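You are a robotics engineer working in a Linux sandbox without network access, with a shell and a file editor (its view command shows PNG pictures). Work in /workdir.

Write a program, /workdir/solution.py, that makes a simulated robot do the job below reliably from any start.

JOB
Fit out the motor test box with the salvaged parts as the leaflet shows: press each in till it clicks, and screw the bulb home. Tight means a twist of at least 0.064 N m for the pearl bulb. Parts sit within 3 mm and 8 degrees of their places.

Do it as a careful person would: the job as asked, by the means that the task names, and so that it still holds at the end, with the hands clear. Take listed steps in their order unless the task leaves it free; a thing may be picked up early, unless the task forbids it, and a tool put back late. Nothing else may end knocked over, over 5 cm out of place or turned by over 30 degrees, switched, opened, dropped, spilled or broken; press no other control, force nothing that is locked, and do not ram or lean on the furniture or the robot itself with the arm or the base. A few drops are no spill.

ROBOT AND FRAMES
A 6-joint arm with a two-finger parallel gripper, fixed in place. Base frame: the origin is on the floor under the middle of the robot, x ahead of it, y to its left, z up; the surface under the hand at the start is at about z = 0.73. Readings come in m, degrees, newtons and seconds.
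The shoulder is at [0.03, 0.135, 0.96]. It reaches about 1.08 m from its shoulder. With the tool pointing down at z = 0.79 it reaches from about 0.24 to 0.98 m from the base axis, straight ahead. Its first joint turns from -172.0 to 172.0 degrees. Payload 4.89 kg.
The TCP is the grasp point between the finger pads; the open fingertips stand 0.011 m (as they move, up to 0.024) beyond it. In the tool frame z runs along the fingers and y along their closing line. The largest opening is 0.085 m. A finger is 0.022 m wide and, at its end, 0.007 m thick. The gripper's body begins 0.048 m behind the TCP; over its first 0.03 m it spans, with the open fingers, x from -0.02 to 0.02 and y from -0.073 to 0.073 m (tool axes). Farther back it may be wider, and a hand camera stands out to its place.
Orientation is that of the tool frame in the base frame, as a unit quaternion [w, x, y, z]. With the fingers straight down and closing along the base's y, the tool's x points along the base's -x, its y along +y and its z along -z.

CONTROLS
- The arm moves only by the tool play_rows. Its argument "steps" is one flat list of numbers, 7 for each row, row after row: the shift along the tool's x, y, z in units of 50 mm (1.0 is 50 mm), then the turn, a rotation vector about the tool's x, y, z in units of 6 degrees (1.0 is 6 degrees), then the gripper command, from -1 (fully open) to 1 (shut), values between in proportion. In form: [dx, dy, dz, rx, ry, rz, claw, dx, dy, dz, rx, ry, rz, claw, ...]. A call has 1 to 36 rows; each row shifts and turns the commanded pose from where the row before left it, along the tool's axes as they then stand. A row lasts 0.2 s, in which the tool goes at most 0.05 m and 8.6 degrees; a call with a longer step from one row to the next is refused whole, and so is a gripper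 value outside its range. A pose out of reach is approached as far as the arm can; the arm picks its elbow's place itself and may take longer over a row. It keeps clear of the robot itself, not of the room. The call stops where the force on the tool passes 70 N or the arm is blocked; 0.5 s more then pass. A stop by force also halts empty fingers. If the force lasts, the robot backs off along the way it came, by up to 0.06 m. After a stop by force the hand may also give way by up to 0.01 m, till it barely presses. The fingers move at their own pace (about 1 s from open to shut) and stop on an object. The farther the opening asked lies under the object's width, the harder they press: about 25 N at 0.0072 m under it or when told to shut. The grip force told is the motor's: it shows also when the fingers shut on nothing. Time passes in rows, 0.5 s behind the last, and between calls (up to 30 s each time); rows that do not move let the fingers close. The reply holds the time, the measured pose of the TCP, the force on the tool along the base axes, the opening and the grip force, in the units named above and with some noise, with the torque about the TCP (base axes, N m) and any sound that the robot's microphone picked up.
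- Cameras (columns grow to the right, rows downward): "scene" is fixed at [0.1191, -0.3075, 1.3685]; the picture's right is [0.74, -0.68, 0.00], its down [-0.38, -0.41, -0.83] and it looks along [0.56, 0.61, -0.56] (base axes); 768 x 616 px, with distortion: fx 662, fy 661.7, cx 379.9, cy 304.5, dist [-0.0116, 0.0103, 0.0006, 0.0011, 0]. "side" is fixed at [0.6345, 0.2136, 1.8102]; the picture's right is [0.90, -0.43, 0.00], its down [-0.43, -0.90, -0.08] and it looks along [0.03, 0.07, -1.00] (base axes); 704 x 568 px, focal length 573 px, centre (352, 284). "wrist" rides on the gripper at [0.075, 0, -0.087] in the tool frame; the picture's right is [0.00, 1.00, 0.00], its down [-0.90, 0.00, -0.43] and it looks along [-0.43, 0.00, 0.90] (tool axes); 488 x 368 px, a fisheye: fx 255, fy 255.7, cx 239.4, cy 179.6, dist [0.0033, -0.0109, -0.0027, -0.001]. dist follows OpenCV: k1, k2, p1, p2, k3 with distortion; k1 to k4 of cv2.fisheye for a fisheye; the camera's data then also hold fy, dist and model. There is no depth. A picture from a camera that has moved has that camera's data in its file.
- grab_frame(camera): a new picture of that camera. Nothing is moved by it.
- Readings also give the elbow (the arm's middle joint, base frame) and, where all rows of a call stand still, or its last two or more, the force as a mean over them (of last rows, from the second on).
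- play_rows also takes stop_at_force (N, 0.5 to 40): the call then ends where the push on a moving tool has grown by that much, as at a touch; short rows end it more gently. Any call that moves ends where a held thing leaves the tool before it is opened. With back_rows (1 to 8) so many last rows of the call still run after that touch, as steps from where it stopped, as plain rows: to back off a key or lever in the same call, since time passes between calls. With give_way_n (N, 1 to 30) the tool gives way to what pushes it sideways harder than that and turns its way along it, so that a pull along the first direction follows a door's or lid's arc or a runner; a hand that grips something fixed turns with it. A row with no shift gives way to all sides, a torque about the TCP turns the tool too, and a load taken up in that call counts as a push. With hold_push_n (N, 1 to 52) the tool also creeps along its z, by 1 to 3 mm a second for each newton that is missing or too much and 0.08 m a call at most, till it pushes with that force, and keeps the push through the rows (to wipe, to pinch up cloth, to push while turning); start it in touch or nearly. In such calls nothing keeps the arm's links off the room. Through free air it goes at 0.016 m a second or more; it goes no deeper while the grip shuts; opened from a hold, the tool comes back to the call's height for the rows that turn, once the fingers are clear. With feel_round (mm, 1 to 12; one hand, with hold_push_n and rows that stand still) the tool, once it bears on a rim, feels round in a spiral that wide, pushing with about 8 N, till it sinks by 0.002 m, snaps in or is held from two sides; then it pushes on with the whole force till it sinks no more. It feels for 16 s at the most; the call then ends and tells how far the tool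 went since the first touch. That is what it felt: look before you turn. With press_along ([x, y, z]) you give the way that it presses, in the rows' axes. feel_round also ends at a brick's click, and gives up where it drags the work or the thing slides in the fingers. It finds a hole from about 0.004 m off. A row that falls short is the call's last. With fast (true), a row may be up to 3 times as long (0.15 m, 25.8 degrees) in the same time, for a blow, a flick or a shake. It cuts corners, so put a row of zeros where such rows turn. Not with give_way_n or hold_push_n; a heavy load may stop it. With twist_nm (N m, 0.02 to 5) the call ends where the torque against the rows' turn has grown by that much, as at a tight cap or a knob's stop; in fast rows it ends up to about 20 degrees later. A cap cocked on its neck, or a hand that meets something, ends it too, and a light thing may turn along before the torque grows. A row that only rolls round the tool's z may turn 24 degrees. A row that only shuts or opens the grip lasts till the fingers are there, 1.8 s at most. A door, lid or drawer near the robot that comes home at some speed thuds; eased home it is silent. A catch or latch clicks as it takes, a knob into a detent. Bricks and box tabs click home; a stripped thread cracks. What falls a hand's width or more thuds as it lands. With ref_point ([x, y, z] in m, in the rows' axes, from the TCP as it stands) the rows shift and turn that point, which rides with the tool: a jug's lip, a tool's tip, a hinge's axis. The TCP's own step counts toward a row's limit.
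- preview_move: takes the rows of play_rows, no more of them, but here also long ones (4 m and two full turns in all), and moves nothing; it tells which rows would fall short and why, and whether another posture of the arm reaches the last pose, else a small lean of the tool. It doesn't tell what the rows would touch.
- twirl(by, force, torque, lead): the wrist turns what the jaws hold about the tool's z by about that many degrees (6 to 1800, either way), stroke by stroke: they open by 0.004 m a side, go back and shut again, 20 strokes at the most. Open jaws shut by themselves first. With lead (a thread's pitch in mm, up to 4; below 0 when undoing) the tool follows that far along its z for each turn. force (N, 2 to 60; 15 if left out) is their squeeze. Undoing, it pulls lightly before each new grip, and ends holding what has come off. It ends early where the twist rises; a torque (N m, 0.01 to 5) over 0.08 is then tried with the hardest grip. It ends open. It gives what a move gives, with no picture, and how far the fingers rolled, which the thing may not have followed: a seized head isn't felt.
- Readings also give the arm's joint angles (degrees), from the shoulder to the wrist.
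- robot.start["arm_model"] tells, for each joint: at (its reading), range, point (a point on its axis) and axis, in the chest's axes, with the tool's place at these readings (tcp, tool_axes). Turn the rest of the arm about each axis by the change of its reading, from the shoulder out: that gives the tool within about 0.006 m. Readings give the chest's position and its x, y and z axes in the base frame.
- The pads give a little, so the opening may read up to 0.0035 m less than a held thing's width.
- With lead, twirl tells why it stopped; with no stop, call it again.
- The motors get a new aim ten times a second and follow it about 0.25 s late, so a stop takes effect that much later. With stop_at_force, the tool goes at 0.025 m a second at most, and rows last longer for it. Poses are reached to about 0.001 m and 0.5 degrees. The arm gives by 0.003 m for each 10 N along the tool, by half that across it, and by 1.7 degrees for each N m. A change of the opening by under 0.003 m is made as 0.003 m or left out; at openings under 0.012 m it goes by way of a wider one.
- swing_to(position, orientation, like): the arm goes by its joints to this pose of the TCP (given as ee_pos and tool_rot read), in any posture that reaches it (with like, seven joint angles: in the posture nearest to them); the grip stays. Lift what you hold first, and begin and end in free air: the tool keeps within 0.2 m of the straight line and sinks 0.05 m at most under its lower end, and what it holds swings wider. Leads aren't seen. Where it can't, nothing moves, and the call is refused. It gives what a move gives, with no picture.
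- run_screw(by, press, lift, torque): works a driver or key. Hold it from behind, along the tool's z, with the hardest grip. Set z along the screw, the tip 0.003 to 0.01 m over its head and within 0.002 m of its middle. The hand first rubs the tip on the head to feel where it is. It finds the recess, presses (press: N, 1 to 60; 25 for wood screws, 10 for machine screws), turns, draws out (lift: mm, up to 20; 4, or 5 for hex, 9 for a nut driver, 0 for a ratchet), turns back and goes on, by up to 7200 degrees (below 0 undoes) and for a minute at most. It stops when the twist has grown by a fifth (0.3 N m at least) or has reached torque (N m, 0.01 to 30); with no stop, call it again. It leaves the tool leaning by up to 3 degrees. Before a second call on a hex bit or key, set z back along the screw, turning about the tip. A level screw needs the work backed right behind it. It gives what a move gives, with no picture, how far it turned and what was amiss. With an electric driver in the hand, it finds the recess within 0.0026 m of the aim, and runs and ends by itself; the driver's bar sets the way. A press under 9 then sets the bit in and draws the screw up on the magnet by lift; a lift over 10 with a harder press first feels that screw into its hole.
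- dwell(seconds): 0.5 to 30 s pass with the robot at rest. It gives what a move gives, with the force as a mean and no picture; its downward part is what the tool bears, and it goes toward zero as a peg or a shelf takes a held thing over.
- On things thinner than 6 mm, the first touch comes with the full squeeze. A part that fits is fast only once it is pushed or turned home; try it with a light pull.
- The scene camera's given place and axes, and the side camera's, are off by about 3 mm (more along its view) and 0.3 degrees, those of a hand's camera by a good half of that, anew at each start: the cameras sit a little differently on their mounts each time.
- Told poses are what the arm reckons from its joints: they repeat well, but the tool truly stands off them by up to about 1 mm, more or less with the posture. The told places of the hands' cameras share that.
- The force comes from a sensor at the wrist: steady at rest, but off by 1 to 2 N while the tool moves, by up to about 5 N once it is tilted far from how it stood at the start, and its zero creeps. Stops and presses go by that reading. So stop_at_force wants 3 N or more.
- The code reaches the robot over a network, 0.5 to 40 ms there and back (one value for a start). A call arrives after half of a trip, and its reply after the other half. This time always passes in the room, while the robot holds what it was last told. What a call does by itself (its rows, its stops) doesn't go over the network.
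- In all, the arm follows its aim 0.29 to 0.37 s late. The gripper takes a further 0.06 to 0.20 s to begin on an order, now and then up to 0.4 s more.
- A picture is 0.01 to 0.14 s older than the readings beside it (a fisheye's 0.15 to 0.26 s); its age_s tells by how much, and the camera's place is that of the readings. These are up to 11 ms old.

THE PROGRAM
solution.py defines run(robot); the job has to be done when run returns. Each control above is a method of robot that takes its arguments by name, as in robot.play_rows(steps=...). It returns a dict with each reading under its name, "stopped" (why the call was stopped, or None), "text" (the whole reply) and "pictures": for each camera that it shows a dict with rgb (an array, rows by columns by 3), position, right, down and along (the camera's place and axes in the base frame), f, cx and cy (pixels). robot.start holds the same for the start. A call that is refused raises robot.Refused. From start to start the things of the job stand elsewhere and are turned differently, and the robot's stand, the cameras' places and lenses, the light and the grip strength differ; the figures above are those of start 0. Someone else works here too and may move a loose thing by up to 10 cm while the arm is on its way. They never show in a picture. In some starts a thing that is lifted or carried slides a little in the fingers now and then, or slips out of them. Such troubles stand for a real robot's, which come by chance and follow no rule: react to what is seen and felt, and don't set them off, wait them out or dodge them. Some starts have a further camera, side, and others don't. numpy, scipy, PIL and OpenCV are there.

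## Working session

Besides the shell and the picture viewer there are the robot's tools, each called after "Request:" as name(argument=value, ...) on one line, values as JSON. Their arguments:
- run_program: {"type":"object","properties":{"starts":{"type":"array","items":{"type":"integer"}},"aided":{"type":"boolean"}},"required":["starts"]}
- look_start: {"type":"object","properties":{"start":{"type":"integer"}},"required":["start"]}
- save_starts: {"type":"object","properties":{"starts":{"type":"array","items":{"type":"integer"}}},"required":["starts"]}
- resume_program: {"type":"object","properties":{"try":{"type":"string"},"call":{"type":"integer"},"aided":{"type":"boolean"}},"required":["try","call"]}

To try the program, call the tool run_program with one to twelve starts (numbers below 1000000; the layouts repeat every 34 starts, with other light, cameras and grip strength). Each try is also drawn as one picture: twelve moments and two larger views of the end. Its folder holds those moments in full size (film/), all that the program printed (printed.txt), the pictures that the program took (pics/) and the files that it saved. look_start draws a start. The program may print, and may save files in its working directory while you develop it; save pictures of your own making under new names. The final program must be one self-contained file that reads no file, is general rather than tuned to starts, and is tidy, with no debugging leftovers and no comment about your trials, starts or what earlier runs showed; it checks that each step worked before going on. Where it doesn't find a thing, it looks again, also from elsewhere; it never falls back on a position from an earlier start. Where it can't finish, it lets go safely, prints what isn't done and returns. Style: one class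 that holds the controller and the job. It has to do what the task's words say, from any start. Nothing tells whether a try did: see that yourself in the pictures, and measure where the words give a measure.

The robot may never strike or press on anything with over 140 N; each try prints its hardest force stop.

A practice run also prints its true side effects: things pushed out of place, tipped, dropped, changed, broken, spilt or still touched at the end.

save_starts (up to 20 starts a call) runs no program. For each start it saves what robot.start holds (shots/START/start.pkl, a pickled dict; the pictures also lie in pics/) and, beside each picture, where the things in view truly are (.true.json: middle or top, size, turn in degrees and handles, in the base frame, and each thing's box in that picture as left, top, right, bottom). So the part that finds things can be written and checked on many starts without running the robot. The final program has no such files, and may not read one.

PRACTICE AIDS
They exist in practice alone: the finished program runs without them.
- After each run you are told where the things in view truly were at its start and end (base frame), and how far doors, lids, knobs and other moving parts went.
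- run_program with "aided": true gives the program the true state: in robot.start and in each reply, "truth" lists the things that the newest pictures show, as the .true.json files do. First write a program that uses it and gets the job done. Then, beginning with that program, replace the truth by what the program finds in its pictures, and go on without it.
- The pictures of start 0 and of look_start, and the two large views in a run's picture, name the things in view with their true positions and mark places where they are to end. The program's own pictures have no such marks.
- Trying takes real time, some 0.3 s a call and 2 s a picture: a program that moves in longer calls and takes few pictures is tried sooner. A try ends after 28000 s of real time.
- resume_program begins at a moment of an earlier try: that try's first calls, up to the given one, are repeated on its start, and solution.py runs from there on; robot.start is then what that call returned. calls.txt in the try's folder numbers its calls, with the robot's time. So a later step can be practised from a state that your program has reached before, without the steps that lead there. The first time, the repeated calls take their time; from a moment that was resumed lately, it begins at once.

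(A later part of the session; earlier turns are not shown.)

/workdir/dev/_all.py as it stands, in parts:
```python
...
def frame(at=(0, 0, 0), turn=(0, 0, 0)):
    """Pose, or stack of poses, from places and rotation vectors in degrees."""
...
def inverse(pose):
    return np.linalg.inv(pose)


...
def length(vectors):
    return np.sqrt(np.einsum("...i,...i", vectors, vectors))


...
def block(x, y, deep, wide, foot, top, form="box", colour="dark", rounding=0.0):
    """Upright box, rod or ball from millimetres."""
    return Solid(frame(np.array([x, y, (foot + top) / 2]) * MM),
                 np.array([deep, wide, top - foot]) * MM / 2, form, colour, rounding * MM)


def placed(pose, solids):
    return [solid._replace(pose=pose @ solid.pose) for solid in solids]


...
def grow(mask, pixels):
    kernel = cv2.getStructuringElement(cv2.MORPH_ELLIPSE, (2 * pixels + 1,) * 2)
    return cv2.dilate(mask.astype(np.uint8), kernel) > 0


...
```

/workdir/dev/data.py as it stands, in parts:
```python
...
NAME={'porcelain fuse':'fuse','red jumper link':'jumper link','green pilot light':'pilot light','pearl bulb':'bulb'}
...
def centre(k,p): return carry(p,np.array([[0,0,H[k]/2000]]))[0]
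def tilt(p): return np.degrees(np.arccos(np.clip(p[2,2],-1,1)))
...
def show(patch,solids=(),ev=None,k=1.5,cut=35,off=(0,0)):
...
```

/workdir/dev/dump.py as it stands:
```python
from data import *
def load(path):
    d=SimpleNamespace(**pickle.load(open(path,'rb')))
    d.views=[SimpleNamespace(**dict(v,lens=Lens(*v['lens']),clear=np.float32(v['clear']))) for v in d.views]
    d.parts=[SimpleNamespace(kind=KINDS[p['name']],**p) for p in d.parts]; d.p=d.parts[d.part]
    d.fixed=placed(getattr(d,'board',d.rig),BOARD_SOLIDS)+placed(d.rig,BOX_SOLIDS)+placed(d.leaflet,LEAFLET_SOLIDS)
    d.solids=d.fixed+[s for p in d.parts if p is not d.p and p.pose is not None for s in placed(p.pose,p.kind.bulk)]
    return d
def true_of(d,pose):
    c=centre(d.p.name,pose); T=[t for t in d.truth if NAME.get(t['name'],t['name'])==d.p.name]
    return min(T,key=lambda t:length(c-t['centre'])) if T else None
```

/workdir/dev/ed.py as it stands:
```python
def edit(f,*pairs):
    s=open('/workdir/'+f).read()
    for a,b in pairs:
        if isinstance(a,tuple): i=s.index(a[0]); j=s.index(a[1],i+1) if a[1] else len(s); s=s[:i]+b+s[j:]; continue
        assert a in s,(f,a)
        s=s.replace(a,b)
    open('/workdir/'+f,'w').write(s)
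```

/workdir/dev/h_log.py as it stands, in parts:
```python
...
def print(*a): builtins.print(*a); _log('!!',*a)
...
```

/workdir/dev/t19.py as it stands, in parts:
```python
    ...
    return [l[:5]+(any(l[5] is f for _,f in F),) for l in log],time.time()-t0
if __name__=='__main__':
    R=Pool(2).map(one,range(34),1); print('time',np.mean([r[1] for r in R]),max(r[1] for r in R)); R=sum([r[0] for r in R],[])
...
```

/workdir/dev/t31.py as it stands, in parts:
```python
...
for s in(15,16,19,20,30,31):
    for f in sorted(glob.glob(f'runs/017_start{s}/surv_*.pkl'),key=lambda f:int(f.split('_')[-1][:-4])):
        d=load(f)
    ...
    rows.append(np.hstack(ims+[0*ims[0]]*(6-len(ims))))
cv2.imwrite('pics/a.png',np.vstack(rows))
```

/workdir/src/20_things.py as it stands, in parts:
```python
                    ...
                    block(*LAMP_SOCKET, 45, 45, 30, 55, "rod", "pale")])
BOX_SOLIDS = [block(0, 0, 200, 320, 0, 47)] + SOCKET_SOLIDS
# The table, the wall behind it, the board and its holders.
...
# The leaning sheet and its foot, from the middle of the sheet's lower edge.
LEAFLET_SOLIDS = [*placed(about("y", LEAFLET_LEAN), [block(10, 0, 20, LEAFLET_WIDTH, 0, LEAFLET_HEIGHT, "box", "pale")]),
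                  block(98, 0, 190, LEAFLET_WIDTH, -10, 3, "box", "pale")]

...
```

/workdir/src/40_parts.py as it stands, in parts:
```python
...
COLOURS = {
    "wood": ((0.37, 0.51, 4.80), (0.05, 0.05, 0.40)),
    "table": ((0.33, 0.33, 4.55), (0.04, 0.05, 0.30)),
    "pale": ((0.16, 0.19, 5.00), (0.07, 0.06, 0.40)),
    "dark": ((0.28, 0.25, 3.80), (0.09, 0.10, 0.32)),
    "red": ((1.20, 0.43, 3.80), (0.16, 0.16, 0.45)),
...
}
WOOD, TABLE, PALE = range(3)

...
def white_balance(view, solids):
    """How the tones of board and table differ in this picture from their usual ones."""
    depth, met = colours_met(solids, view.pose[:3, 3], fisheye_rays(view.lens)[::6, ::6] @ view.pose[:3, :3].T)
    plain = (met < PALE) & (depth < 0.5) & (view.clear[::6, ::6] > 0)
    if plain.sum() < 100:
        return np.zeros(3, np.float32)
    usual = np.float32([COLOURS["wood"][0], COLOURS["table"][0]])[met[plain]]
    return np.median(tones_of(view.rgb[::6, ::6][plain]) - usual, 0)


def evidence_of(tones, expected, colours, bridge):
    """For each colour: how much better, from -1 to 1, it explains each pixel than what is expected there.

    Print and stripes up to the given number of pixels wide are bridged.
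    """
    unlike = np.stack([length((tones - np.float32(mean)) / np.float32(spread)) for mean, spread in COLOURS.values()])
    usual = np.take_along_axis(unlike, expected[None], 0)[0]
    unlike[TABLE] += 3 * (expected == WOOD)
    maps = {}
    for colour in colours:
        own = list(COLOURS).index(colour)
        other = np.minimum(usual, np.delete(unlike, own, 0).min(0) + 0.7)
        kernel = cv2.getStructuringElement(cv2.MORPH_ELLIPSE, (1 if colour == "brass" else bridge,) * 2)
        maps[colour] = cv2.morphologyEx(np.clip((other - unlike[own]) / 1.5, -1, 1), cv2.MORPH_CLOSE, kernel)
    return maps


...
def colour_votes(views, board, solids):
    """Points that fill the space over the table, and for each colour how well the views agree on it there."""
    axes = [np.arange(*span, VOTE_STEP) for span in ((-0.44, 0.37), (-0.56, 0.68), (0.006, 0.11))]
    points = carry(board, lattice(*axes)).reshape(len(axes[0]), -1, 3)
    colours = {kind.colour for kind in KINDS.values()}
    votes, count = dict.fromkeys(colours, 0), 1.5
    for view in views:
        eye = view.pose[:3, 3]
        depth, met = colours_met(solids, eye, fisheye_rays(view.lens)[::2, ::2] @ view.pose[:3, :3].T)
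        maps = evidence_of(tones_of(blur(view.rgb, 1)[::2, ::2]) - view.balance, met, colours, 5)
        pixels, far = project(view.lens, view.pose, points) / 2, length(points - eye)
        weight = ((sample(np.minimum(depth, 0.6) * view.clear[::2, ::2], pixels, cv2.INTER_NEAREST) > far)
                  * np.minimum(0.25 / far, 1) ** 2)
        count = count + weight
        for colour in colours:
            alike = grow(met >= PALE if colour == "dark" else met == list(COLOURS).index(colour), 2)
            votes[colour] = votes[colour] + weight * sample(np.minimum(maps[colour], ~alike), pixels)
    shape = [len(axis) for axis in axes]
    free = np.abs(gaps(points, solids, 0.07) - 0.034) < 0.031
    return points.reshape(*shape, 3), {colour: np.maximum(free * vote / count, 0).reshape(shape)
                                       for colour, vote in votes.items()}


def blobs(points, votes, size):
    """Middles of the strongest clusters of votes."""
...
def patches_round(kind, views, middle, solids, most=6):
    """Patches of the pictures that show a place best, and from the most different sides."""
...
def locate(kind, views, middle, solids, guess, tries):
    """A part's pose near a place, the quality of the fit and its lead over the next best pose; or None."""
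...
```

```bash
cd /workdir && export OMP_NUM_THREADS=1 OPENBLAS_NUM_THREADS=1 && python3 - <<'E'
import sys; sys.path.insert(0,'dev')
from ed import edit
edit('src/20_things.py',('block(0, 0, 200, 320, 0, 47)]','block(0, 0, 200, 320, 0, 47, "box", "case")]'),
('LEAFLET_HEIGHT, "box", "pale")','LEAFLET_HEIGHT, "box", "paper")'),('-10, 3, "box", "pale")','-10, 3, "box", "paper")'))
edit('src/40_parts.py',('''    "pale": ((0.16''','''    "case": ((0.32, 0.27, 4.20), (0.035, 0.04, 0.32)),
    "paper": ((0.16, 0.19, 5.00), (0.07, 0.06, 0.40)),
    "pale": ((0.16'''),
("WOOD, TABLE, PALE = range(3)","WOOD, TABLE, CASE, PAPER = range(4)"),("(met < PALE)","(met < CASE)"),
("    unlike[TABLE] += 3 * (expected == WOOD)\n","    unlike[TABLE] += 3 * (expected == WOOD)\n    unlike[[CASE, PAPER]] += 3\n"),
('''alike = grow(met >= PALE if colour == "dark" else met == list(COLOURS).index(colour), 2)''','''alike = grow((met == list(COLOURS).index(colour)) | (met == PAPER) & (colour in ("pale", "dark")), 2)'''))
E
cat > dev/t33.py <<'E'
from dump import *
from multiprocessing import Pool
def one(f):
    d=load(f); k=d.p.kind
    if len(d.views)<9 or sum(p.pose is None for p in d.parts)>1: return
    T=[t for t in d.truth if NAME.get(t['name'],t['name'])==d.p.name and all(p.pose is None or length(centre(p.name,p.pose)-t['centre'])>.005 for p in d.parts)]
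    if not T: return
    t=T[0]; c=np.array(t['centre']); at=(inverse(d.rig)@frame(c))[:3,3]*1000
    pts,votes=colour_votes(d.views,d.board,d.solids); B=blobs(pts,votes[k.colour],.028)
    i=np.argmin([length(b-c) for b,_ in B]) if B else -1
    fit=locate(k,d.views,B[i][0] if B and length(B[i][0]-c)<.03 else c,d.solids,None,15)
    s='%s %s at %s blob#%d off %.0f %s | q%.2f err %.1f tilt %.0f/%d lead %.0f'%(f[9:-4],d.p.name[:5],at.round(),i,length(B[i][0]-c)*1000 if B else -1,np.round([b[1] for b in B],2),fit.quality,length(centre(d.p.name,fit.pose)-c)*1000,tilt(fit.pose),t['tilt'],fit.lead)
    ps=patches_round(k,d.views,c,d.solids)[:4]
    return s,np.hstack([show(p,placed(fit.pose,k.bulk),ev=e,k=1,cut=40) for p in ps for e in(None,k.colour)]) if len(ps)==4 else None,fit.quality
if __name__=='__main__':
    F=[]
    for r in sorted(glob.glob('runs/017_*')):
        last=None
        for f in sorted(glob.glob(r+'/surv_*.pkl'),key=lambda f:int(f.split('_')[-1][:-4]))[1:12]:
            d=pickle.load(open(f,'rb'))
            if len(d['views'])>8 and d['part']!=last and (len(sys.argv)<2 or d['parts'][d['part']]['name'] in sys.argv[1:]): F.append(f); last=d['part']
    R=[r for r in Pool(2).map(one,F,1) if r]
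    print('\n'.join(r[0] for r in R)); cv2.imwrite('pics/a.png',np.vstack([r[1] for r in sorted(R,key=lambda r:r[2])[:7] if r[1] is not None]))
E
python3 dev/t33.py
```

```text
start15/surv_096 jumpe at [-299.  -90.    5.] blob#0 off 14 [0.4  0.02 0.02] | q0.43 err 1.3 tilt 97/90 lead 16
start15/surv_205 fuse at [  33. -115.   57.] blob#0 off 13 [0.55 0.21 0.19 0.17 0.17 0.17] | q0.51 err 1.7 tilt 101/103 lead 100
start15/surv_272 fuse at [-152.  249.   21.] blob#0 off 10 [0.49 0.22 0.23 0.16 0.17 0.18] | q0.49 err 2.4 tilt 96/98 lead 100
start15/surv_378 black at [ 40. -16.  59.] blob#0 off 11 [0.43 0.34 0.14 0.14 0.13 0.14] | q0.29 err 4.8 tilt 78/90 lead 11
start16/surv_071 jumpe at [104. 491.   6.] blob#0 off 16 [0.39 0.04] | q0.43 err 2.6 tilt 97/90 lead 11
start16/surv_166 jumpe at [ -62. -291.   18.] blob#0 off 12 [0.49 0.03] | q0.47 err 0.9 tilt 88/90 lead 38
start16/surv_272 fuse at [-66. 243.  22.] blob#0 off 13 [0.57 0.23 0.17 0.16 0.16 0.17] | q0.51 err 1.3 tilt 98/98 lead 100
start16/surv_382 fuse at [ -88. -445.   10.] blob#0 off 15 [0.33 0.24 0.23 0.17 0.16 0.16] | q0.45 err 2.9 tilt 98/98 lead 100
start16/surv_474 black at [ 31. -30.  65.] blob#0 off 8 [0.49 0.35 0.23 0.16 0.15 0.14] | q0.23 err 2.2 tilt 53/53 lead 18
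start17/surv_069 jumpe at [-73. -10.  63.] blob#0 off 8 [0.52] | q0.51 err 1.7 tilt 0/3 lead 100
start17/surv_156 fuse at [ 57. -22.  58.] blob#0 off 11 [0.56 0.2  0.17 0.16 0.17 0.17] | q0.53 err 1.6 tilt 57/56 lead 100
start17/surv_244 fuse at [-249.  290.    9.] blob#0 off 13 [0.41 0.23 0.2  0.17 0.17 0.16] | q0.52 err 2.5 tilt 94/98 lead 100
start17/surv_310 blue  at [ -41. -248.   22.] blob#0 off 11 [0.66 0.04 0.02 0.02] | q0.48 err 1.7 tilt 90/90 lead 36
start17/surv_422 yello at [ 280. -380.   12.] blob#0 off 11 [0.25 0.12 0.08 0.05] | q0.40 err 1.7 tilt 87/90 lead 1
start17/surv_496 grey  at [26. 89. 77.] blob#0 off 14 [0.48 0.33 0.2  0.2  0.19 0.16] | q0.52 err 2.5 tilt 124/124 lead 25
start19/surv_073 jumpe at [-54. 184.  18.] blob#0 off 10 [0.61] | q0.55 err 0.7 tilt 92/90 lead 44
start19/surv_161 fuse at [  27. -124.   70.] blob#0 off 5 [0.52 0.22 0.22 0.19 0.18 0.19] | q0.54 err 0.3 tilt 61/61 lead 100
start19/surv_231 fuse at [-194.    2.   10.] blob#0 off 11 [0.6  0.22 0.23 0.22 0.17 0.17] | q0.54 err 0.8 tilt 97/98 lead 100
start19/surv_344 black at [25. 89. 70.] blob#0 off 8 [0.54 0.33 0.15 0.14 0.14 0.14] | q0.48 err 0.5 tilt 89/90 lead 17
start20/surv_071 jumpe at [-92.   6.  52.] blob#0 off 9 [0.62] | q0.50 err 1.2 tilt 89/90 lead 90
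start20/surv_201 fuse at [-178.   55.   10.] blob#0 off 208 [0.42 0.23 0.2  0.2  0.18 0.17] | q0.30 err 12.5 tilt 143/98 lead 100
start20/surv_313 black at [ -1. -45.  81.] blob#0 off 15 [0.24 0.21 0.2  0.16 0.14 0.12] | q0.21 err 24.3 tilt 83/0 lead 2
start22/surv_344 pilot at [-82. -27.  59.] blob#0 off 7 [0.7  0.13 0.12 0.09 0.09 0.06] | q0.54 err 0.6 tilt 91/90 lead 21
start22/surv_421 yello at [ 64. -60.  90.] blob#0 off 5 [0.5] | q0.56 err 1.0 tilt 0/0 lead 0
start22/surv_517 grey  at [ -9. 223.  44.] blob#0 off 16 [0.56 0.44 0.34 0.23 0.21 0.18] | q0.56 err 0.6 tilt 90/90 lead 3
start29/surv_072 jumpe at [-138.  204.   18.] blob#0 off 12 [0.55] | q0.54 err 0.9 tilt 90/90 lead 40
start29/surv_180 fuse at [23. 39. 68.] blob#0 off 6 [0.53 0.24 0.21 0.19 0.18 0.19] | q0.50 err 1.5 tilt 109/111 lead 100
start29/surv_402 yello at [ 33. -40.  74.] blob#0 off 2 [0.58] | q0.50 err 0.8 tilt 179/180 lead 4
start29/surv_498 grey  at [157. 211.  29.] blob#1 off 17 [0.36 0.34 0.24 0.18 0.18 0.18] | q0.47 err 1.3 tilt 36/36 lead 0
start30/surv_071 jumpe at [-74.  37.  64.] blob#0 off 7 [0.57] | q0.55 err 0.9 tilt 0/2 lead 100
start30/surv_206 fuse at [10. 91. 69.] blob#0 off 14 [0.33 0.22 0.22 0.17 0.17 0.16] | q0.46 err 0.9 tilt 0/0 lead 100
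start30/surv_297 black at [  6. -26.  72.] blob#0 off 5 [0.48 0.24 0.19 0.14 0.14 0.14] | q0.55 err 0.8 tilt 62/62 lead 96
start31/surv_134 jumpe at [-129.  113.   18.] blob#0 off 12 [0.62] | q0.55 err 0.7 tilt 88/90 lead 62
start31/surv_322 black at [-70. -50.  66.] blob#0 off 3 [0.48 0.17 0.21 0.15 0.13 0.13] | q0.30 err 3.9 tilt 161/180 lead 1
start32/surv_116 jumpe at [  -3. -245.   30.] blob#0 off 3 [0.52 0.02] | q0.53 err 0.9 tilt 180/180 lead 100
start32/surv_202 fuse at [-226.  153.   10.] blob#0 off 10 [0.51 0.23 0.2  0.18 0.18 0.17] | q0.32 err 9.4 tilt 124/98 lead 100
start32/surv_599 fuse at [ -3. 135.  72.] blob#0 off 11 [0.29 0.23 0.18 0.19 0.18 0.17] | q0.48 err 0.8 tilt 105/106 lead 100
start32/surv_683 blue  at [  70. -259.   31.] blob#0 off 3 [0.58] | q0.43 err 1.1 tilt 178/180 lead 18
start32/surv_820 pilot at [-206.  145.   12.] blob#0 off 7 [0.56 0.03 0.02] | q0.46 err 1.2 tilt 89/90 lead 7
start32/surv_949 grey  at [ 27. 286.  29.] blob#0 off 10 [0.55 0.33 0.23 0.23 0.18 0.18] | q0.52 err 1.1 tilt 90/90 lead 14
```

View /workdir/pics/a.png

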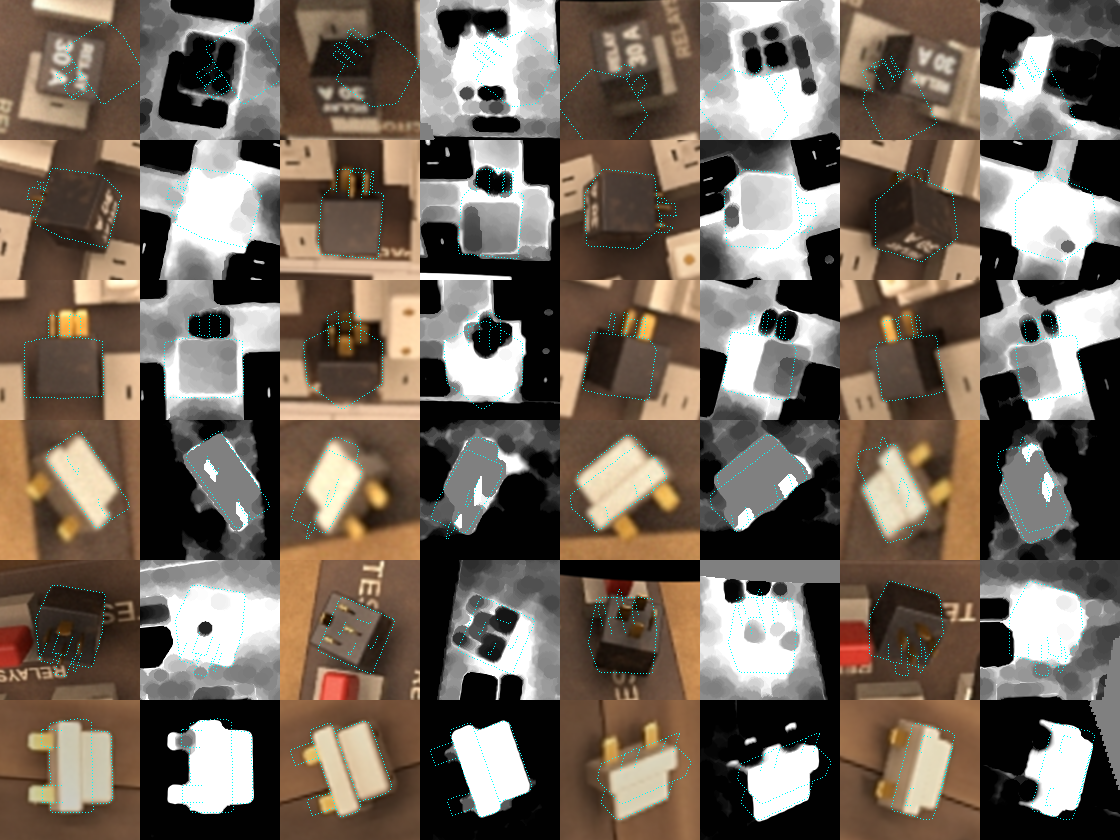

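```bash
cd /workdir && ls && wc -l src/*.py
```

```text
build.py
dev
pics
runs
shots
solution.py
src
start0
survey.py
  248 src/10_geometry.py
   86 src/20_things.py
  159 src/30_camera.py
  437 src/40_parts.py
   90 src/50_paths.py
  205 src/60_grasps.py
  199 src/70_control.py
  311 src/80_job.py
 1735 total
```

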